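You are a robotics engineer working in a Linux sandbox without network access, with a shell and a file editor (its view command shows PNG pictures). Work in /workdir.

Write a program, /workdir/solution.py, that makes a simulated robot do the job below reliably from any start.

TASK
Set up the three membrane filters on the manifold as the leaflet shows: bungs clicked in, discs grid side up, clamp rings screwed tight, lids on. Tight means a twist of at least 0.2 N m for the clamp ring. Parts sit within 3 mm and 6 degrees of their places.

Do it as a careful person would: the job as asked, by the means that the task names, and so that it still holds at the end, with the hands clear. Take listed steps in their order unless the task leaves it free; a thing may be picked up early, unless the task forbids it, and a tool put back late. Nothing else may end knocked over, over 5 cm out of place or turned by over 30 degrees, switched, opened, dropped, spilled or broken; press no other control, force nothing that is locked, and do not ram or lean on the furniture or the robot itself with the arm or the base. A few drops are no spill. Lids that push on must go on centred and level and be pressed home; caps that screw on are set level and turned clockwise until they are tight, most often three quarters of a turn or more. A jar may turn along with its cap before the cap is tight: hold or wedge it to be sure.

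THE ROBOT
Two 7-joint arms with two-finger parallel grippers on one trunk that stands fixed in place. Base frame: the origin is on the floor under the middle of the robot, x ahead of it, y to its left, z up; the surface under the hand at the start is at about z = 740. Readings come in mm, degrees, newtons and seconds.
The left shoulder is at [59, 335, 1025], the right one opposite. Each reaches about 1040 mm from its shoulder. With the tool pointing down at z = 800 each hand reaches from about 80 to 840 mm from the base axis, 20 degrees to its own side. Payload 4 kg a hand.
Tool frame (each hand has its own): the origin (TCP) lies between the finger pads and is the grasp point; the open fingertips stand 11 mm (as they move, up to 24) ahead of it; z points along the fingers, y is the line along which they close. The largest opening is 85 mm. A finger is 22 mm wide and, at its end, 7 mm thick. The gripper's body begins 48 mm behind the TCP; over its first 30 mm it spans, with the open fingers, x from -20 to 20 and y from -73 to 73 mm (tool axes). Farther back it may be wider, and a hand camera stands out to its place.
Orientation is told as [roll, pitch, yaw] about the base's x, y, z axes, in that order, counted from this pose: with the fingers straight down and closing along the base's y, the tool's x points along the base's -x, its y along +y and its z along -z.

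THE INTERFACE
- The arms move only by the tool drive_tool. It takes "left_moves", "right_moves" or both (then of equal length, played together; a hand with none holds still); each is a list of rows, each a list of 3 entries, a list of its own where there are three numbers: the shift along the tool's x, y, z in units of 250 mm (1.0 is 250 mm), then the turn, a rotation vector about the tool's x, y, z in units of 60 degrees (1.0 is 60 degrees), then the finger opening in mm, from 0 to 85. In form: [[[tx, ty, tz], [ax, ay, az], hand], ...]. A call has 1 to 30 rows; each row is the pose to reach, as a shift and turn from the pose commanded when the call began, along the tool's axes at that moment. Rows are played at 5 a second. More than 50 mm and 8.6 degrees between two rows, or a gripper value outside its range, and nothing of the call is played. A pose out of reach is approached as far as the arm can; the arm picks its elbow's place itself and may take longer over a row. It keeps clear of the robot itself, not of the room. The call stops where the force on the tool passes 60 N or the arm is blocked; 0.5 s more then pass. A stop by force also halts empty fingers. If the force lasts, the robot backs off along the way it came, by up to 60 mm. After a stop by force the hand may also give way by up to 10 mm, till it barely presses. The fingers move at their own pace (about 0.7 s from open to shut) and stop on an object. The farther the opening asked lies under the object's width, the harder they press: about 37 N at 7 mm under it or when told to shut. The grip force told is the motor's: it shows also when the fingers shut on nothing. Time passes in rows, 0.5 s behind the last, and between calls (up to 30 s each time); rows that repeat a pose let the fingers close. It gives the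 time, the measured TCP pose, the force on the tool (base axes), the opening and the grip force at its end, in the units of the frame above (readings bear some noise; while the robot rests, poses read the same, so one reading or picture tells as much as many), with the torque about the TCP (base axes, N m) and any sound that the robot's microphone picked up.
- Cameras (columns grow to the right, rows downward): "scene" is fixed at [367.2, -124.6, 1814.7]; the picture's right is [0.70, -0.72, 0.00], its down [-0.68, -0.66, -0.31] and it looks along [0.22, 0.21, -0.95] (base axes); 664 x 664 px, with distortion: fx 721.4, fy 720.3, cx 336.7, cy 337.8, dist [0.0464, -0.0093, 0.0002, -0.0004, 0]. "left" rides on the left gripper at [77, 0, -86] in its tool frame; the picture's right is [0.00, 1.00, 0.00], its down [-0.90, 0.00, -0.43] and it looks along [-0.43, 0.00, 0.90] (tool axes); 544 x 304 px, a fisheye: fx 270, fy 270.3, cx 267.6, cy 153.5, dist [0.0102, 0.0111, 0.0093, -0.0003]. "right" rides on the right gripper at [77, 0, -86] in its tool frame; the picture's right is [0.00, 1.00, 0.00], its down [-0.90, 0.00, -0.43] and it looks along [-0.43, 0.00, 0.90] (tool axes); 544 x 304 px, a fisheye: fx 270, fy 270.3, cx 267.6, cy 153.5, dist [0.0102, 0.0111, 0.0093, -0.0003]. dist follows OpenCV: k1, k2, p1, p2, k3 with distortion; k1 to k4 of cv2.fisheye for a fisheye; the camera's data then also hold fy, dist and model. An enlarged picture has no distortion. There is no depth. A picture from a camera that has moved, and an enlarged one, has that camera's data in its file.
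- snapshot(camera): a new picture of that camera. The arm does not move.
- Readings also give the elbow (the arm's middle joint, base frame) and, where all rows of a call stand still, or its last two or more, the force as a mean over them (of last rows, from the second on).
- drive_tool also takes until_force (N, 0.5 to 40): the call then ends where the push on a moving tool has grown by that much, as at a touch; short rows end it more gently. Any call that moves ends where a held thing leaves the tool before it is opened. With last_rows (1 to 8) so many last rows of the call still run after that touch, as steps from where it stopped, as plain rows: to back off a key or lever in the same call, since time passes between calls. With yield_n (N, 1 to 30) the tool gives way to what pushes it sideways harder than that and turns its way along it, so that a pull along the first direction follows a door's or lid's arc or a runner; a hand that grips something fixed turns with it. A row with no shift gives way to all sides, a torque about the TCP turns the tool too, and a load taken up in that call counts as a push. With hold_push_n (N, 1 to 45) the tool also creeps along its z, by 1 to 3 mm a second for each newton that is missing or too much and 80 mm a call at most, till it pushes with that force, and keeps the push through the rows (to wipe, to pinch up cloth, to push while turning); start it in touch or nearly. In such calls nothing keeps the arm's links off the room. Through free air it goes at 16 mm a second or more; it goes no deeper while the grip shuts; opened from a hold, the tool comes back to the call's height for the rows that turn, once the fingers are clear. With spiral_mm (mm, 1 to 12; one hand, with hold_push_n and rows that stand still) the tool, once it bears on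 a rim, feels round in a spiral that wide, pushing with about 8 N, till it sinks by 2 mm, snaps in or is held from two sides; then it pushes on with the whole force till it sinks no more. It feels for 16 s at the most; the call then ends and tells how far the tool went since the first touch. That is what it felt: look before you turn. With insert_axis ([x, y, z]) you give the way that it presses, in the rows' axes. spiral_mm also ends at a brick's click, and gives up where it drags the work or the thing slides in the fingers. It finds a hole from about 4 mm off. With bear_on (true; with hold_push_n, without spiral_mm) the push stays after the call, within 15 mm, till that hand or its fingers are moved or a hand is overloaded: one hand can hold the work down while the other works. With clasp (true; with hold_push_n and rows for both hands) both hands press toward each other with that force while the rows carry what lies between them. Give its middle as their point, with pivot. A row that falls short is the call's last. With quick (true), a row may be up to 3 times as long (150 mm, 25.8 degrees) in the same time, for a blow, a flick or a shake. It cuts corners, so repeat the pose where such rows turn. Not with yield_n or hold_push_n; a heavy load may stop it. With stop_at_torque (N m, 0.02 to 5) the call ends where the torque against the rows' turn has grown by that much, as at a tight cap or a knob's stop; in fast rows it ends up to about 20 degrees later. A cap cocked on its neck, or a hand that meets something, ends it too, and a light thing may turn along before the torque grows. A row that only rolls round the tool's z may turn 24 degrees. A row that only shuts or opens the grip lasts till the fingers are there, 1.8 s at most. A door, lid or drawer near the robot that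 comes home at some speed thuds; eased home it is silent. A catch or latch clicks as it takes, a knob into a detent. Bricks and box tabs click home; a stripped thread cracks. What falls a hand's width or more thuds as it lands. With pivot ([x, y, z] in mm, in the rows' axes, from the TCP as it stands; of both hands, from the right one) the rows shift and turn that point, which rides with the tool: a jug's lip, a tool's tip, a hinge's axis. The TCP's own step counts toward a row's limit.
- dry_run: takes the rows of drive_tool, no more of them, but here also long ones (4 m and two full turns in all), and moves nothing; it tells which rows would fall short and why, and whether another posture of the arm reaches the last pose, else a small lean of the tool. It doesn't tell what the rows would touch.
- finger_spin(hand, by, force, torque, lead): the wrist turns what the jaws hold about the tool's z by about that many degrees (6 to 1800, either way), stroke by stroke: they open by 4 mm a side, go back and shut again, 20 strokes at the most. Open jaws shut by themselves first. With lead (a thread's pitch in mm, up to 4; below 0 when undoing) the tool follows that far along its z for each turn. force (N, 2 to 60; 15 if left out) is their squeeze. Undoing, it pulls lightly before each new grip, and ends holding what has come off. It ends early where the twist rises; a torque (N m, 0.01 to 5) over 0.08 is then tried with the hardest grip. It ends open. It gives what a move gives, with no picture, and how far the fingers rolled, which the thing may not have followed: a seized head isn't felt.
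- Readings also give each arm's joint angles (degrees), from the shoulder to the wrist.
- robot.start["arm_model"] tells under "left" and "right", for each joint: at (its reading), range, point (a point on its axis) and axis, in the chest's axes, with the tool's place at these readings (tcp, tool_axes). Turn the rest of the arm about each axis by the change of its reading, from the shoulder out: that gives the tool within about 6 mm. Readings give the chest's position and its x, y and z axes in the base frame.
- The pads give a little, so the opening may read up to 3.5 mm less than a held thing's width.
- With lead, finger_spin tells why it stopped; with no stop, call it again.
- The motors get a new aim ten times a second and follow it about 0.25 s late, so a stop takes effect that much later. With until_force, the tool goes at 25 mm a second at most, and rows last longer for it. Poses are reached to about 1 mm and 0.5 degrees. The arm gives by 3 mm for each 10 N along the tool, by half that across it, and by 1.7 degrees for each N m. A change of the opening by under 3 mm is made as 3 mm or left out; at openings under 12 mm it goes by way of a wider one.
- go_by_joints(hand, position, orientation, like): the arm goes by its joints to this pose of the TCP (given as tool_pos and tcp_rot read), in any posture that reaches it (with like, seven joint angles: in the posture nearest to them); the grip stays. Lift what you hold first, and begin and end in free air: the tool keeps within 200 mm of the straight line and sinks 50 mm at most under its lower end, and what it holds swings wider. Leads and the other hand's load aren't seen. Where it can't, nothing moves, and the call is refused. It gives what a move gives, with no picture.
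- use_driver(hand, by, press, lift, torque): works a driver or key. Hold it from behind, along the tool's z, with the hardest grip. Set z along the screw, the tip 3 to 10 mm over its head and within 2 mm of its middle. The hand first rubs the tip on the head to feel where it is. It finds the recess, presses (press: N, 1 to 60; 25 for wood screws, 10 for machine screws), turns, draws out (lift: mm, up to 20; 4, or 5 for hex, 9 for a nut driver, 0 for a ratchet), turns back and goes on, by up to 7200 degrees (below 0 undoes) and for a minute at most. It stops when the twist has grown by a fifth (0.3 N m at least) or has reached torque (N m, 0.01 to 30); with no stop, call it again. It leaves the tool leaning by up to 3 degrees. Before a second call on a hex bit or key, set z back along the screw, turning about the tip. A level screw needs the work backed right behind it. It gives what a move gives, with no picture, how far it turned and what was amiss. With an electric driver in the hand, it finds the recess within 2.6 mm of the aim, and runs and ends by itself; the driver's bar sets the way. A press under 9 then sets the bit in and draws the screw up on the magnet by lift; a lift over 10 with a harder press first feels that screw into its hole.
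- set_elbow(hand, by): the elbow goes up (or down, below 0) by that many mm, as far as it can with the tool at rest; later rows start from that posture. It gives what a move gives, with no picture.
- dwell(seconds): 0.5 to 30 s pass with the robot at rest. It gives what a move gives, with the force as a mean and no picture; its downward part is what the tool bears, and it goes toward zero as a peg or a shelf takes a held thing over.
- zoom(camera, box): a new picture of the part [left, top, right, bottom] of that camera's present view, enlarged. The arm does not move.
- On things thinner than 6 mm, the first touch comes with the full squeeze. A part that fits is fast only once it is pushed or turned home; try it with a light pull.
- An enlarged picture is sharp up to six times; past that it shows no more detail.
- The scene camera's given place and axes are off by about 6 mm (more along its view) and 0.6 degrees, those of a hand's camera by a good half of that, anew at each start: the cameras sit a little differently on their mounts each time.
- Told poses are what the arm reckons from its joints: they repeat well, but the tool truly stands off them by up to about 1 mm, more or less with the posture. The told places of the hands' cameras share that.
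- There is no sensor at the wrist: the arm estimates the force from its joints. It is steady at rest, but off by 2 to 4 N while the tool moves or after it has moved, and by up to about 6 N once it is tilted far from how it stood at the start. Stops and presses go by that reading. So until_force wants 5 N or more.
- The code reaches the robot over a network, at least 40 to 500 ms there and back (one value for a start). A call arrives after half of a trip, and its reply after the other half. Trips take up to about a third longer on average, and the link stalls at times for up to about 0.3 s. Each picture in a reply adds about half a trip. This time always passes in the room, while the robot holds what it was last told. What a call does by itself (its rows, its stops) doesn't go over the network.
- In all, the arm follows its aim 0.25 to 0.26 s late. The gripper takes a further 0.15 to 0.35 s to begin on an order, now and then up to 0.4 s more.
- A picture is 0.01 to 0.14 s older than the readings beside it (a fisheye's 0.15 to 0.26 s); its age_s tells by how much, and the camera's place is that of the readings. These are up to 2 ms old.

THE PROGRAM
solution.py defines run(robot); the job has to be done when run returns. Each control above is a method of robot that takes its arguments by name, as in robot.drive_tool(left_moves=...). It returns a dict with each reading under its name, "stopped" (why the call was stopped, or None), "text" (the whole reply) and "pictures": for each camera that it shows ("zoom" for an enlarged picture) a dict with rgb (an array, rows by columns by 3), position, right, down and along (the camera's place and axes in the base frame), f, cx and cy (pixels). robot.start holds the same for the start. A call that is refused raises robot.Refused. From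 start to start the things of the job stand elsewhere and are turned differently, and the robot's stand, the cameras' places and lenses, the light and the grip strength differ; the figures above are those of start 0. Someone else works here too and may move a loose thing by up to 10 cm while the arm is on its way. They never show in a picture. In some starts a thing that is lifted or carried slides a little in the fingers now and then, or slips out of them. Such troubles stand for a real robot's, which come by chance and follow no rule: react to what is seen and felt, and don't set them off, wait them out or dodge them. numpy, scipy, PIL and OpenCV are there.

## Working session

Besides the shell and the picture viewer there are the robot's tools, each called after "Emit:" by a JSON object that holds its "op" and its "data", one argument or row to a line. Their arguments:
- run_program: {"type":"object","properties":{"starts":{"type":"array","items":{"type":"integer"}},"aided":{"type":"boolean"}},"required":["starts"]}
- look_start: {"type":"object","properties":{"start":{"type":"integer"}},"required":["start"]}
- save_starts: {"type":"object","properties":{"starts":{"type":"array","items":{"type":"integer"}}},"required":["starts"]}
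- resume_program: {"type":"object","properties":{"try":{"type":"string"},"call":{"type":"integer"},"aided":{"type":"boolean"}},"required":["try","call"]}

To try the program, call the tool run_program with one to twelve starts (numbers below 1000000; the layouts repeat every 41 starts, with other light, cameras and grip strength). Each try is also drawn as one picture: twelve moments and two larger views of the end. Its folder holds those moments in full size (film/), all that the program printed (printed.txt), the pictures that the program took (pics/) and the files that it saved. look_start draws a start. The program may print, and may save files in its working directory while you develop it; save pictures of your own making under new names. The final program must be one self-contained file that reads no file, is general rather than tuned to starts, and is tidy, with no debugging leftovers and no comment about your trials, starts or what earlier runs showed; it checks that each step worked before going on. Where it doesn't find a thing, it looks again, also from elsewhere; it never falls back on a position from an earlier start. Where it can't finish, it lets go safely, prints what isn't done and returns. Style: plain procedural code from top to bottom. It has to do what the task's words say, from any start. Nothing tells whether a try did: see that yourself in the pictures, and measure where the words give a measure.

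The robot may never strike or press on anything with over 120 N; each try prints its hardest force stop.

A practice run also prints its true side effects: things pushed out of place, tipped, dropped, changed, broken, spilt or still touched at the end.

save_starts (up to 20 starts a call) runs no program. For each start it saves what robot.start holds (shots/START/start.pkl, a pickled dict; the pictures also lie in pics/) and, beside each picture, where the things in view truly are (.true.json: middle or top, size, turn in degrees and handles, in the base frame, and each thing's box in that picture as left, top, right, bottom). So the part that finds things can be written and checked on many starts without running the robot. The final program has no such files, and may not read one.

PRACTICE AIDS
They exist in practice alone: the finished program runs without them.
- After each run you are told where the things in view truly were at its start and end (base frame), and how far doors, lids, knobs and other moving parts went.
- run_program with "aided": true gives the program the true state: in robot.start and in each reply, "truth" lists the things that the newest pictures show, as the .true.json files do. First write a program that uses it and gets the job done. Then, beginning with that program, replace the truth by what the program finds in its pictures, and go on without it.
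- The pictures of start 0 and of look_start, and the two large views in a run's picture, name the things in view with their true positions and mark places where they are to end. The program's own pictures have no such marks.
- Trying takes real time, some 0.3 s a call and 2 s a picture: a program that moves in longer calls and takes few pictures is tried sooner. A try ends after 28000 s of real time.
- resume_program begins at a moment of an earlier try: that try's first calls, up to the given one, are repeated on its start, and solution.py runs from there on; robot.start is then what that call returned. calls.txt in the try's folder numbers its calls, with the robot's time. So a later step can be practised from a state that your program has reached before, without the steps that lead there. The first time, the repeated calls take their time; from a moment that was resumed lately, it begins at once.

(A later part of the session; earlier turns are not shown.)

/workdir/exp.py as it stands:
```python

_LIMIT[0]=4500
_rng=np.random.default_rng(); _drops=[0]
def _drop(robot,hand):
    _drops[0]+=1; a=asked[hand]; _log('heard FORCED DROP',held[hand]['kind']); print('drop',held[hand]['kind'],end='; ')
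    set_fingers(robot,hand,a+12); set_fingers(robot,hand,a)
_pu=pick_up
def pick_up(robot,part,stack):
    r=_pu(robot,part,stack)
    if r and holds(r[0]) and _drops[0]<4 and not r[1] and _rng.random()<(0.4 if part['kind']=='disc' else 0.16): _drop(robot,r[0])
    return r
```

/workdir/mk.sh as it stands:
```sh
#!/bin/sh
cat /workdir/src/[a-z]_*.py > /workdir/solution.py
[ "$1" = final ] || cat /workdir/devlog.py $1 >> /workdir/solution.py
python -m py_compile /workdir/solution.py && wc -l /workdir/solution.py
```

```bash
cd /workdir; cat src/e_grasp.py
```

```text
# ---------------------------------------------------------------- taking parts

LEANS = (0, 12, -14, 24, -28, 35, -42, 45)
STEEP_LEANS = (60, -60, 75, -75, 90, -90)
ROLLS = np.arange(0, 360, 15.0)

# The part already in place on which each kind is lined up.
GUIDE = {"bung": "socket", "holder": "bung", "disc": "holder", "funnel": "holder", "ring": "funnel", "lid": "funnel"}


def top_of(part):
    return skin(part)[:, 2].max()


def flipped(part):
    return make_part(part["kind"], part["base"] + HEIGHT[part["kind"]] * part["axis"], -part["axis"])


def forget(part):
    world["parts"] = [p for p in world["parts"] if p is not part]


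def holds(hand):
    return now[hand + "_finger_force"] > 4 and now[hand + "_opening"] > asked[hand] + 0.5


def best_of(narrow, wide):
    """The fit of a wider search only where it is clearly better."""
    return wide if wide and (not narrow or wide["share"] > narrow["share"] + 0.06) else narrow


def rests(seen):
    """Marks a fit down by how far it would be sunk into the table or, unless it is a disc, above it."""
    if seen:
        gap = skin(seen)[:, 2].min() - TABLE
        seen["share"] -= 0.015 * np.clip(max(-gap - 2, gap - 6 - DISC_BAR * (seen["kind"] == "disc")), 0, 10)
    return seen


def on_its_bar(part):
    return part["kind"] == "disc" and abs(part["base"][2] - TABLE - DISC_BAR) < 4 and part["axis"][2] > 0.99


def study(robot, hand, part):
    """An enlarged picture of the part, taken at rest."""
    glide(robot, hand)
    return look(robot, hand, part, 18)


def find_loose(robot, hand, part, span):
    """Measures a loose part; one that may have fallen is also tried in the other ways that it could lie."""
    kind, view = part["kind"], study(robot, hand, part)
    seen = rests(locate(view, part, span, 1))
    fallen = kind in world["dropped"] or abs(part["axis"][2]) < 0.999
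    if not seen or seen["share"] < 0.5 or fallen and not on_its_bar(seen):
        seen = best_of(seen, rests(locate(view, part, span, 30, all_hinges(part))))
        if kind != "disc" or not seen:
            seen = best_of(seen, rests(locate_fallen(view, part, span + 10)))
    if not seen or not has_its_colour([view], seen):
        return None
    if on_its_bar(seen):
        seen = locate(view, make_part("disc", [*seen["base"][:2], TABLE + DISC_BAR]), 3, 0.5, level=True) or seen
    if kind == "disc" and shows_grid(view, seen) != (seen["axis"][2] > 0):
        seen = flipped(seen)
    ray, sunk = camera(view)[0] - middle(seen), max(TABLE - 1 - skin(seen)[:, 2].min(), 0)
    return {**seen, "base": seen["base"] + sunk * ray / ray[2]}


def grasps(part, end, lean, rolls=ROLLS):
    """Tool places and axes, rolled about the part's axis, that take it by its top (end 0) or underside (end 1)."""
    width, _, level = GRIP[part["kind"]][end]
    sign, corner = 1 - 2 * end, np.clip(-lean / 2.5, -7, 7)
    level += sign * (11 - abs(corner)) * abs(np.sin(np.radians(lean)))
    spins = frame(sign * part["axis"]) @ attitude(rolls, lean)
    inset = max(abs(lean) - 45, 0) / 5
    return part["base"] + level * part["axis"] - spins @ [corner, 0, fingertip(width) - inset], spins


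def nearest_grasp(hand, part, end, lean):
    places, spins = grasps(part, end, lean, np.arange(0, 360, 1.0))
    nearest = (spins * aim[hand][1]).sum((1, 2)).argmax()
    return places[nearest], spins[nearest]


def tips_level(places, spins, opening):
    """Height of the lowest corner of the fingertips."""
    return (places[..., 2] + spins[..., 2, 2] * fingertip(opening)
            - 11 * np.abs(spins[..., 2, 0]) - (opening / 2 + 7) * np.abs(spins[..., 2, 1]))


def deliveries(hand, load, stack):
    """Postures, with their costs, that hold the load upright above and beside its place, both in view."""
    kind, guide = load["kind"], GUIDE[load["kind"]]
    spins = turn(UP, ROLLS) @ frame(load["axis"]).T
    seats = seated(kind, stack)["base"] - spins @ load["base"]
    above = seats + (SEAT[guide] + HEIGHT[guide] + 28 - SEAT[kind]) * UP
    sight = spins[0] @ (load["base"] - lens[hand]["position"])
    aside = max(RADIUS[kind] + RADIUS[guide] - 28 * np.hypot(*sight[:2]) / max(-sight[2], 1), 0)
    beside = above - aside * unit(spins[:, :, 0] * [1, 1, 0])
    return rate(hand, [beside, above, seats], spins, GRIP[kind][0][0] + 10, load, stack["place"])


def delivery_cost(hand, kind, lean, stack):
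    part = seated(kind, stack)
    places, spins = grasps(part, 0, lean)
    return deliveries(hand, relative(part, places[0], spins[0]), stack)[1].min() + abs(lean) / 8


def plan_grasp(part, stack, hands):
    """The hand, the end, the lean and the posture above the part with which it is best taken, or None."""
    best, lies_flat = (90, None), part["kind"] == "disc" and top_of(part) < TABLE + DISC_BAR + 2
    ways = [(0, lean) for lean in LEANS] + [(1, lean) for lean in LEANS + STEEP_LEANS]
    for (end, lean), hand in product(ways, hands):
        across = middle(part)[1] * (1 if hand == "right" else -1)
        extra = 25 * end + abs(lean) * (0.5 if lies_flat else 0.05) + np.interp(across, (-50, 100, 400), (0, 1, 16))
        if extra + abs(lean) / 8 < best[0]:
            places, spins = grasps(part, end, lean)
            width = GRIP[part["kind"]][end][0]
            tips = tips_level(places, spins, width)
            rise = np.outer(max(top_of(part) + 45, TABLE + 90) - tips, UP)
            q, cost = rate(hand, [places + rise, places + rise / 2, places], spins, width + 14, skip=middle(part))
            cost += extra + 60 * np.abs(spins[:, 2, 1]) + np.where((tips > TABLE - 1) & (spins[:, 2, 2] < 0), 0, np.inf)
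            if cost.min() < best[0]:
                cost += abs(lean) / 8 if end else delivery_cost(hand, part["kind"], lean, stack)
                best = min(best, (cost.min(), (hand, end, lean, q[cost.argmin()])), key=lambda entry: entry[0])
    return best[1]


def inspect(robot, hand, part, span):
    """Measures a loose part anew, if need be from two places; gives how far it was off and askew, or None."""
    seen = find_loose(robot, hand, part, span)
    if not seen:
        step_aside(robot, hand)
        seen = find_loose(robot, hand, part, 14)
    if not seen:
        forget(part)
        world["phantoms"].append(part)
        return None
    shift, tilt = np.linalg.norm(middle(seen) - middle(part)), angle(seen["axis"], part["axis"])
    part.update(seen)
    return shift, tilt


def is_there(robot, part):
    """Looks at a doubtful find from high above, before a hand goes down beside other things for it."""
    if part["axis"][2] > 0.99 or part.get("score", 1) > 0.85:
        return True
    return park(robot, "right") and travel(robot, "left", part["seen_from"]) and inspect(robot, "left", part, 14)


def reach_for(robot, part, stack):
    """Brings the open fingers just above the part, measured from there; gives the hand, end and lean, or None."""
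    hands = list(HANDS)
    for _ in range(5):
        plan = plan_grasp(part, stack, hands)
        if not plan:
            return None
        hand, end, lean, q = plan
        width = GRIP[part["kind"]][end][0]
        park(robot, other(hand))
        set_fingers(robot, hand, width + 14)
        if not travel(robot, hand, q):
            hands.remove(hand)
            continue
        for span in (14, 6, 6):
            change = inspect(robot, hand, part, span)
            if not change:
                return None
            shift, tilt = change
            if shift > 9 or tilt > 10:
                break
            place, spin = nearest_grasp(hand, part, end, lean)
            settle(robot, hand, place + (top_of(part) + 6 - tips_level(place, spin, width)) * UP, spin)
            if span < 14 and shift < 3.5:
                return hand, end, lean
    return None


def close_on(robot, hand, part, end):
    """Closes the fingers; gives whether they hold something as wide as the part."""
    width, opening, _ = GRIP[part["kind"]][end]
    set_fingers(robot, hand, opening)
    if holds(hand) and abs(now[hand + "_opening"] - width) < 3.5:
        held[hand] = relative(part, *pose(hand))
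        held[hand]["base"][1] -= middle(held[hand])[1]
        return True
    set_fingers(robot, hand, width + 14)
    return False


def let_go(robot, hand):
    held.pop(hand, None)
    set_fingers(robot, hand, min(round(now[hand + "_opening"]) + 10, 85))


def pick_up(robot, part, stack):
    """Lifts the part, from another side where a finger lands on something; gives the hand and the end, or None."""
    for _ in range(4):
        reached = reach_for(robot, part, stack)
        if not reached:
            return None
        hand, end, lean = reached
        place, spin = nearest_grasp(hand, part, end, lean)
        blocked = feel_along(robot, hand, place, -UP, (4, 0), 8) > 2.5
        if blocked:
            tips = [pose(hand)[0] + spin @ [0, s * (asked[hand] / 2 + 4), fingertip(asked[hand])] for s in (-1, 1)]
            world["bumps"] += [(tip, np.eye(3), (3, 3, 1)) for tip in tips]
        elif close_on(robot, hand, part, end):
            forget(part)
            world["taken"] = middle(part), spin
        follow(robot, hand, [(aim[hand][0] + lift * UP, spin) for lift in (6, 16, 30, 50, 75)])
        if hand in held:
            return hand, end
    return None


def plan_handover(giver, stack):
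    """Postures for both hands, the taker's lean and the part as it will then be held out, or None."""
    taker, load, best = other(giver), held[giver], (60, None)
    onward = {lean: delivery_cost(taker, load["kind"], lean, stack) for lean in LEANS}
    for before, heading, rise in grid((140, 60), (-25, 0, 25), (0, 30)):
        axis = turn(UP, heading) @ (turn(AHEAD, rise) @ LEFT * [1, 1 if taker == "left" else -1, 1])
        part = make_part(load["kind"], (world["stacks"][1]["place"][0] - before, -30, TABLE + 260), axis)
        offers = frame(axis) @ turn(UP, ROLLS) @ frame(load["axis"]).T
        places = part["base"] - offers @ load["base"]
        q_give, giving = rate(giver, [places, places - 70 * offers[:, :, 2]], offers, asked[giver] + 14, load)
        for lean in sorted(onward, key=onward.get)[:2]:
            places, spins = grasps(part, 0, lean)
            opening = GRIP[load["kind"]][0][0] + 14
            q_take, taking = rate(taker, [places + 60 * axis, places], spins, opening)
            cost = giving[:, None] + taking + onward[lean] + 50 * np.abs(offers[:, :, 1] @ spins[:, :, 1].T)
            i, j = np.unravel_index(cost.argmin(), cost.shape)
            if cost[i, j] < best[0]:
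                q_near = inverse(taker, places[[j]], spins[[j]], q_take[j])[0]
                if arm_gap(taker, q_near, opening, q_give[i], asked[giver] + 4)[0] > 2:
                    best = (cost[i, j], (q_give[i], q_take[j], lean))
    return best[1]


def hand_over(robot, giver, stack):
    """Passes a part that was taken by its underside to the other hand, which takes it by its top."""
    taker, plan = other(giver), plan_handover(giver, stack)
    if not plan:
        return False
    q_give, q_take, lean = plan
    set_fingers(robot, taker, GRIP[held[giver]["kind"]][0][0] + 14)
    if not (travel(robot, giver, q_give) and travel(robot, taker, q_take)):
        return False
    part = moved(held[giver], *pose(giver))
    for distance in (35, 22):
        view = study(robot, taker, part)
        part = best_of(locate(view, part, 8, 4), locate(view, part, 14, 24, [pose(giver)[1][:, 1]]))
        if not part or not holds(giver):
            return False
        place, spin = nearest_grasp(taker, part, 0, lean)
        settle(robot, taker, place + (distance + 0.3 * HEIGHT[part["kind"]]) * part["axis"], spin)
    if feel_along(robot, taker, place, -part["axis"], (8, 3, 0), 7) > 2 or not close_on(robot, taker, part, 0):
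        move_by(robot, taker, 70 * part["axis"], step=20)
        return False
    let_go(robot, giver)
    move_by(robot, giver, -80 * aim[giver][1][:, 2], step=20)
    return park(robot, giver)


def lower(robot, hand):
    """Takes the hand and its load straight down as far as there is room."""
    place, spin = aim[hand]
    places = place - np.outer(np.arange(0, 400, 4), UP)
    q, slack = inverse(hand, places, spin, joints(hand))
    free = (slack > 0) & (room_gaps(hand, q, asked[hand] + 10, held[hand]).min(1) > 0)
    feel_along(robot, hand, places[max(free.argmin() - 1, 0)], -UP, (0,), 6)


def put_back(robot, hand):
    """Sets whatever the hand still carries down where it was taken from, or else right below, and lets go."""
    load, (spot, spin) = held[hand], world["taken"]
    world["dropped"].add(load["kind"])
    if holds(hand):
        park(robot, other(hand))
        spins = turn(UP, ROLLS) @ spin
        lowest = (skin(load) @ spin.T)[:, 2].min()
        places = np.array([*spot[:2], TABLE - lowest]) - spins @ middle(load) * [1, 1, 0]
        q, cost = rate(hand, [places + 90 * UP, places + 4 * UP], spins, asked[hand] + 14, load)
        if np.isfinite(cost.min()) and travel(robot, hand, q[cost.argmin()]):
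            feel_along(robot, hand, places[cost.argmin()], -UP, (40, 10, -8), 6)
        elif holds(hand):
            lower(robot, hand)
        let_go(robot, hand)
        move_by(robot, hand, 80 * UP, step=20)
    else:
        let_go(robot, hand)
```

```bash
cd /workdir; cat src/f_build.py; diff -r src_038 src
```

```text
# ---------------------------------------------------------------- building the stacks

def measure_load(robot, hand):
    """Measures how the part sits in the fingers; gives by how many degrees it is off upright, or None."""
    load = moved(held[hand], *pose(hand))
    view, soft = study(robot, hand, load), load["kind"] == "bung"
    view["squash"] = 0.04 * soft
    seen = best_of(locate(view, load, 5, 4), locate(view, load, 14, 30, [pose(hand)[1][:, 1]]))
    if not seen or not holds(hand):
        return None
    if soft:
        # Squeezed rubber looks farther off than it is: take the distance at which it has only slid down.
        ray, pinched = unit(middle(seen) - camera(view)[0]), [p["base"] + 21 * p["axis"] for p in (load, seen)]
        weighted = ray * [25, 25, 1]
        farther = weighted @ (pinched[0] - pinched[1]) / (weighted @ ray)
        seen = moved(seen, np.clip(farther, -6, 3) * ray, np.eye(3))
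    held[hand] = relative(seen, *pose(hand))
    return angle(seen["axis"], UP)


def measure_stack(robot, hand, kind, stack):
    """Measures the stack's place by one of its parts; gives whether that was seen."""
    view = look(robot, hand, seated(kind, stack), 18)
    seen = locate(view, seated(kind, stack), 8, 0.5, level=True)
    if not seen or seen["share"] < 0.4:
        return False
    if kind == "disc" and not shows_grid(view, seen) or kind == "lid" and not has_its_colour([view], seen):
        return False
    stack["place"] = (seen["base"] + HEIGHT[kind] * seen["axis"]) * [1, 1, 0]
    return True


def hover(robot, stack, opening, height):
    """Takes an empty hand's fingertips to this height over the stack; gives the hand and that pose, or None."""
    leans, rolls, _ = grid((0, 12, 24, 35), ROLLS).T
    spins, leaning = attitude(rolls, leans), (leans > 0)[:, None]
    tips = stack["place"] + height * UP - 9 * leaning * unit(spins[:, :, 0] * [1, 1, 0])
    places = tips - spins[:, :, 2] * fingertip(opening) + 11 * leaning * spins[:, :, 0]
    choices = []
    for hand in HANDS:
        q, cost = rate(hand, [places + 30 * UP, places], spins, opening, skip=stack["place"])
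        cost += leans / 6 + np.abs(q - joints(hand)).max(1) / 30
        choices.append((cost.min(), hand, cost.argmin(), q[cost.argmin()]))
    for cost, hand, best, q in sorted(choices):
        if np.isfinite(cost) and park(robot, other(hand)):
            set_fingers(robot, hand, opening)
            if travel(robot, hand, q):
                return hand, places[best], spins[best]
    return None


def sits_right(robot, hand, kind, stack):
    """Looks whether the part is in its place, if need be twice, and notes it; one that is askew counts as loose."""
    wanted, askew = seated(kind, stack), []
    set_fingers(robot, hand, 70)
    for again in (False, True):
        if again:
            step_aside(robot, hand)
        view = study(robot, hand, wanted)
        if kind == "disc":
            view["hidden_below"] = top_of(seated("holder", stack)) + 0.5
        for span, tilt, hinges in ((4, 2, []), (14, 30, all_hinges(wanted))):
            seen = locate(view, wanted, span, tilt, hinges, level=kind == "disc" and not hinges)
            if not seen or kind == "disc" and not shows_grid(view, seen):
                continue
            if not (seen["share"] > 0.42 if kind == "ring" else has_its_colour([view], seen)):
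                continue
            off = middle(seen) - middle(wanted)
            if np.hypot(*off[:2]) < 2.2 and abs(off[2]) < 2.5 and angle(seen["axis"], UP) < 3:
                stack.update(has=stack["has"] + [kind], fast=kind not in ("bung", "ring"))
                return True
            askew += [seen] * (seen["share"] > 0.45)
    world["parts"] += sorted(askew, key=lambda part: part["share"])[-1:]
    return False


def review(robot, stack):
    """Looks at the stack from above: notes the next part if it is there, and strikes off those that are not."""
    coming = list(ORDER[len(stack["has"]):][:1]) * stack["fast"]
    over = hover(robot, stack, 70, max(top_of(seated(kind, stack)) for kind in stack["has"] + coming) + 10)
    if not over or coming and sits_right(robot, over[0], coming[0], stack):
        return
    glide(robot, over[0])
    for kind in stack["has"][::-1]:
        if kind != "ring" and measure_stack(robot, over[0], kind, stack):
            kept = ORDER.index(kind) + 1 + (kind == "funnel")
            stack.update(fast=stack["fast"] or kept < len(stack["has"]), has=stack["has"][:kept])
            return


def wriggle_in(robot, hand, seat, entry):
    """Twists the held bung to and fro past the socket's rim, so that the rubber slides; gives whether it is in."""
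    spin = aim[hand][1]
    base = spin @ held[hand]["base"]
    twists = turn(UP, 12 * np.sin(np.linspace(0, 4 * np.pi, 17)))
    places = seat + base - twists @ base + np.outer(np.linspace(entry + 3, entry - 7, 17), UP)
    if feel_along(robot, hand, places[0], -UP, (0,), 6) > 2:
        return False
    if follow(robot, hand, list(zip(places, twists @ spin)), until_force=8):
        aim[hand] = aim[hand][0], pose(hand)[1]
        glide(robot, hand, spin=spin)
    return feel_along(robot, hand, seat, -UP, (-4,), 6) < 4.5 or not holds(hand)


def feel_in(robot, hand, seat, entry):
    """Lowers the held part onto its seat, a little to another side each time it catches; gives whether it is in."""
    kind = held[hand]["kind"]
    slack = {"holder": 5, "disc": 5.5, "funnel": 1.2, "ring": 47, "lid": 2.5}[kind]
    left = 49 if kind == "ring" else entry
    for aside in (np.zeros(3), *turn(UP, np.array([180, 60, 300, 120, 0, 240])) @ AHEAD):
        left = feel_along(robot, hand, seat + aside, -UP, (left + 4, -4), 6)
        if left < slack or not holds(hand):
            return True
        if left > entry + 2:
            break
        move_by(robot, hand, 4 * UP, step=4)
    return False


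def deliver(robot, hand, stack):
    """Lines the held part up with its place, feels it in and lets go; gives whether it got that far."""
    kind = held[hand]["kind"]
    guide = GUIDE[kind]
    entry = top_of(seated(guide, stack)) - SEAT[kind]
    unseen = 0
    for attempt in range(8):
        q, cost = deliveries(hand, held[hand], stack)
        cost += np.abs(q - joints(hand)).max(1) / 200 + min(attempt, 2) * np.cos(np.radians(ROLLS - 100 * attempt))
        if unseen > 3 or not np.isfinite(cost.min()):
            return False
        arrived = travel(robot, hand, q[cost.argmin()])
        tilt = measure_load(robot, hand) if holds(hand) else None
        if not holds(hand):
            return False
        if not arrived or tilt is None or tilt > 6:
            continue
        if not measure_stack(robot, hand, guide, stack):
            unseen += 1
            if unseen == 2:
                survey(robot)
            continue
        spin = pose(hand)[1]
        spin = towards(spin @ held[hand]["axis"], UP) @ spin
        seat = seated(kind, stack)["base"] - spin @ held[hand]["base"]
        if not settle(robot, hand, seat + (entry + 18) * UP, spin):
            continue
        if (wriggle_in if kind == "bung" else feel_in)(robot, hand, seat, entry):
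            let_go(robot, hand)
            clear = max(top_of(seated(k, stack)) for k in (kind, guide)) + 25
            move_by(robot, hand, (clear - tips_level(*pose(hand), asked[hand])) * UP, step=15)
            return True
        glide(robot, hand, seat + (entry + 28) * UP, step=10)
    return False


def clicked(stack):
    return any(apart(place, stack["place"]) < 40 for place in world["snaps"])


def click_in(robot, stack):
    """Presses the bung with the shut fingertips, harder and harder; gives whether it was heard to snap in."""
    over = not clicked(stack) and hover(robot, stack, 0, top_of(seated("bung", stack)))
    if over:
        hand, place, spin = over
        settle(robot, hand, place + 12 * UP, spin)
        idle = now[hand + "_wrist_force"][2]
        if abs(feel_along(robot, hand, place, -UP, (5, -5), 6)) < 4:
            for _ in range(12):
                push = now[hand + "_wrist_force"][2] - idle
                if clicked(stack) or push > 52 or move_by(robot, hand, -np.clip((54 - push) / 4, 1.5, 7) * UP, step=3):
                    break
        move_by(robot, hand, 55 * UP, step=12)
    return clicked(stack)


def sits_on(part, stack):
    return apart(middle(part), stack["place"]) < 25


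def fetch(robot, kind, stack):
    """One attempt to bring a part of this kind to the stack; gives the hand that set it down there, or None."""
    parts = [part for part in world["parts"] if part["kind"] == kind]
    if not parts:
        return None
    parts = [part for part in parts if sits_on(part, stack)] or parts
    part = min(parts, key=lambda p: apart(middle(p), stack["place"]) + 300 * times_listed(p, world["tried"]))
    world["tried"].append(dict(part))
    hand, end = is_there(robot, part) and pick_up(robot, part, stack) or (None, 0)
    if hand and end:
        hand = other(hand) if holds(hand) and hand_over(robot, hand, stack) else None
    if hand and holds(hand) and deliver(robot, hand, stack):
        return hand
    for hand in list(held):
        put_back(robot, hand)
    return None


def add_part(robot, kind, stack):
    """Puts a part of this kind in its place, looking over the table and the stack again after each mishap."""
    for _ in range(6):
        hand = fetch(robot, kind, stack)
        if hand and sits_right(robot, hand, kind, stack):
            return
        if not any(part["kind"] == kind and sits_on(part, stack) for part in world["parts"]):
            survey(robot)
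            review(robot, stack)
        if len(stack["has"]) != ORDER.index(kind):
            return


def plan_screwing(stack):
    """The hand that turns, its poses along a stroke, and postures from which both hands come in, or None."""
    centre, best = stack["place"], (np.inf, None)
    sides = attitude(np.arange(105, 256, 15.0), 82)
    sites = centre + (SEAT["holder"] + 30) * UP - 13 * unit(sides[:, :, 2] * [1, 1, 0])
    for turner in HANDS:
        q_out, steadying = rate(other(turner), [sites - 70 * sides[:, :, 2], sites], sides, 56, skip=centre)
        q_in = inverse(other(turner), sites, sides, q_out)[0]
        for lean in (0, 10, 18, 26, 34):
            spins = attitude(np.arange(400, -41, -8.0), lean)
            pad = np.array([np.clip(-lean / 2.5, -7, 7), 0, fingertip(58)])
            level = SEAT["funnel"] + HEIGHT["funnel"] - 42.7 - pad[2] / np.cos(np.radians(lean))
            places = centre + level * UP - spins @ pad
            q_above, turning = rate(turner, [places + 85 * UP, places], spins, 66, skip=centre)
            q = inverse(turner, places, spins, q_above)[0]
            smooth = np.r_[np.abs(np.diff(q, axis=0)).max(1) < 25, False]
            for side in np.flatnonzero(steadying < 25):
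                cost = turning + crowding(arm_gap(turner, q, 66, q_in[side], 44) + 3) / 2 + np.where(smooth, 0, np.inf)
                for rows in (16, 13, 10, 8, 6, 4):
                    worst = np.lib.stride_tricks.sliding_window_view(cost, rows + 1).max(1)
                    first, total = worst.argmin(), worst.min() + steadying[side] + lean / 4 + 100 / rows
                    if total < best[0]:
                        stroke = list(zip(places, spins))[first:first + rows + 1]
                        best = (total, (turner, stroke, q_above[first], q_out[side], sites[side]))
    return best[1]


def squeeze(robot, hand, opening, force):
    """Grips something that is fixed, at least this hard, and gives way until it doesn't push it sideways."""
    before = np.array(now[hand + "_wrist_force"])
    set_fingers(robot, hand, opening)
    for _ in range(2):
        if now[hand + "_finger_force"] < force:
            set_fingers(robot, hand, asked[hand] - 3)
    closing = aim[hand][1][:, 1]
    sideways = (now[hand + "_wrist_force"] - before) @ closing
    if abs(sideways) > 4:
        move_by(robot, hand, np.clip(sideways / 5, -2.5, 2.5) * closing)
    return holds(hand)


def twist(turner, stack):
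    """The clockwise twist on the ring in N m, as the mean of what both hands feel."""
    felt = [now[hand + "_ft_torque"][2] + np.cross(pose(hand)[0] - stack["place"], now[hand + "_wrist_force"])[2] / 1000
            for hand in (turner, other(turner))]
    return (felt[0] - felt[1]) / 2


def turn_ring(robot, turner, stroke, stack):
    """Turns the ring stroke by stroke, in the end with a harder grip; gives whether it came to resist firmly."""
    opening = 53
    for turned in range(0, 2300, 8 * (len(stroke) - 1)):
        if not squeeze(robot, turner, opening, 19 if turned < 1250 else 30):
            return False
        opening, give = asked[turner], aim[turner][0] - stroke[0][0]
        stopped = follow(robot, turner, [(place + give - 0.055 * row * UP, spin)
                                         for row, (place, spin) in enumerate(stroke[1:], 1)])
        loaded = twist(turner, stack)
        set_fingers(robot, turner, 66)
        if stopped or loaded - twist(turner, stack) > 0.42:
            return not stopped
        if follow(robot, turner, [(place + UP, spin) for place, spin in stroke[::-1]]):
            return False
    return False


def screw_ring(robot, stack):
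    """One hand holds the filter holder still while the other screws the ring down; gives whether it is tight."""
    plan = plan_screwing(stack)
    if not plan:
        return False
    turner, stroke, q_above, q_out, site = plan
    steady, planned, firm = other(turner), stack["place"], False
    set_fingers(robot, turner, 66)
    set_fingers(robot, steady, 56)
    park(robot, turner)
    if not (travel(robot, steady, q_out) and travel(robot, turner, q_above)):
        return False
    glide(robot, turner)
    if not measure_stack(robot, turner, "funnel", stack):
        park_both(robot, turner)
        survey(robot)
        review(robot, stack)
        return False
    shift = stack["place"] - planned
    stroke = [(place + shift, spin) for place, spin in stroke]
    outside, facing = aim[steady]
    if feel_along(robot, steady, site + shift, facing[:, 2], (45, 0), 8) < 3 and squeeze(robot, steady, 34, 24):
        settle(robot, turner, stroke[0][0] + 70 * UP, stroke[0][1])
        if feel_along(robot, turner, stroke[0][0], -UP, (1,), 8) < 3.5:
            firm = turn_ring(robot, turner, stroke, stack)
        set_fingers(robot, turner, 66)
        move_by(robot, turner, 85 * UP, step=15)
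    set_fingers(robot, steady, 56)
    glide(robot, steady, outside, step=15)
    down = moved(seated("ring", stack), -8 * UP, np.eye(3))
    seen = locate(study(robot, turner, down), down, 10, 2)
    park_both(robot, turner)
    return bool(firm and seen and middle(seen)[2] < middle(down)[2] + 3 and angle(seen["axis"], UP) < 4)


def build(robot):
    """Goes through the leaflet's steps, each for all the stacks that are ready for it."""
    for before, kind in zip(ORDER, ORDER[1:]):
        fasten = click_in if kind == "bung" else screw_ring
        for stack in world["stacks"]:
            if stack["has"][-1] == before and stack["fast"]:
                add_part(robot, kind, stack)
            for _ in range(3):
                if stack["has"][-1] == kind and not stack["fast"] and fasten(robot, stack):
                    stack["fast"] = True


def withdraw(robot):
    """Lets go of everything and takes both hands out of the way."""
    for hand in HANDS:
        if hand in held:
            put_back(robot, hand)
        elif holds(hand):
            let_go(robot, hand)
            move_by(robot, hand, -85 * aim[hand][1][:, 2], step=15)
    park_both(robot, "left")


def still_to_do():
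    undone = [] if world["stacks"] else ["the manifold wasn't found"]
    for name, stack in zip(("left", "middle", "right"), world["stacks"]):
        undone += [f"{name} filter: {stack['has'][-1]} not fast"] * (not stack["fast"])
        undone += [f"{name} filter: no {kind}" for kind in ORDER if kind not in stack["has"]]
    return undone


def run(robot):
    read_robot(robot.start)
    try:
        if get_bearings(robot):
            for _ in range(3):
                build(robot)
                for stack in world["stacks"]:
                    review(robot, stack)
                if not still_to_do():
                    break
    except robot.Refused as refusal:
        print("Stopped by a refused move:", refusal)
    withdraw(robot)
    print("Not done: " + "; ".join(still_to_do()) if still_to_do() else "All three filters are set up.")
diff -r src_038/c_vision.py src/c_vision.py
34c34,35
<     extras = {"hand": hand, "tool": (place, spin), "blocks": finger_blocks(now[hand + "_opening"])}
---
>     blocks = finger_blocks(now[hand + "_opening"])
>     extras = {"hand": hand, "joints": joints(hand), "tool": (place, spin), "blocks": blocks}
46c47
<         extras["blocks"].append((skin(held[hand]).min(0), skin(held[hand]).max(0)))
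---
>         blocks.append((skin(held[hand]).min(0), skin(held[hand]).max(0)))
diff -r src_038/d_survey.py src/d_survey.py
43,44c43,47
<         if has_its_colour([view for view in views if good_sight(view, middle(part)[None])[0]], part):
<             found.append({**part, "score": scores[i, j] - 0.2 * times_listed(part, world["phantoms"])})
---
>         seen_in = [view for view in views if good_sight(view, middle(part)[None])[0]]
>         if has_its_colour(seen_in, part):
>             best = max(seen_in, key=lambda view: match(view, part, grid((-2, 0, 2), (-2, 0, 2)), 1.0, 5).max())
>             doubt = 0.2 * times_listed(part, world["phantoms"])
>             found.append({**part, "score": scores[i, j] - doubt, "seen_from": best["joints"]})
diff -r src_038/e_grasp.py src/e_grasp.py
130a131,152
> def inspect(robot, hand, part, span):
>     """Measures a loose part anew, if need be from two places; gives how far it was off and askew, or None."""
>     seen = find_loose(robot, hand, part, span)
>     if not seen:
>         step_aside(robot, hand)
>         seen = find_loose(robot, hand, part, 14)
>     if not seen:
>         forget(part)
>         world["phantoms"].append(part)
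>         return None
>     shift, tilt = np.linalg.norm(middle(seen) - middle(part)), angle(seen["axis"], part["axis"])
>     part.update(seen)
>     return shift, tilt
> 
> 
> def is_there(robot, part):
>     """Looks at a doubtful find from high above, before a hand goes down beside other things for it."""
>     if part["axis"][2] > 0.99 or part.get("score", 1) > 0.85:
>         return True
>     return park(robot, "right") and travel(robot, "left", part["seen_from"]) and inspect(robot, "left", part, 14)
> 
> 
146,152c168,169
<             seen = find_loose(robot, hand, part, span)
<             if not seen:
<                 step_aside(robot, hand)
<                 seen = find_loose(robot, hand, part, 14)
<             if not seen:
<                 forget(part)
<                 world["phantoms"].append(part)
---
>             change = inspect(robot, hand, part, span)
>             if not change:
154,155c171
<             shift, tilt = np.linalg.norm(middle(seen) - middle(part)), angle(seen["axis"], part["axis"])
<             part.update(seen)
---
>             shift, tilt = change
diff -r src_038/f_build.py src/f_build.py
190c190
<     hand, end = pick_up(robot, part, stack) or (None, 0)
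---
>     hand, end = is_there(robot, part) and pick_up(robot, part, stack) or (None, 0)
```

```bash
cd /workdir; ./mk.sh exp.py; timeout 560 python3 fake.py 0 26 2>&1 | tail -30
```

```text
1725 /workdir/solution.py
0 b:L12 b:L24 b:L-28 h:L-28 h:L-28 h:L35 d:L12 d:L24 d:L-28 f:L12 f:R24 f:R24 r:L24 screw=1 r:R24 via1(1s) screw=1 r:R24 screw=1 l:L12 l:R24 l:L35 [] legs 118 t 797 cpu 8 []
26 b:L0 b:L-14 b:L-14 h:L0 h:L0 h:L-14 d:L0 d:L-14 d:L-28 f:R0 f:R0 f:R-14 r:L0 screw=1 r:L0 screw=1 r:L0 screw=1 l:L0 l:L0 l:L-14 [] legs 97 t 725 cpu 5 []
```

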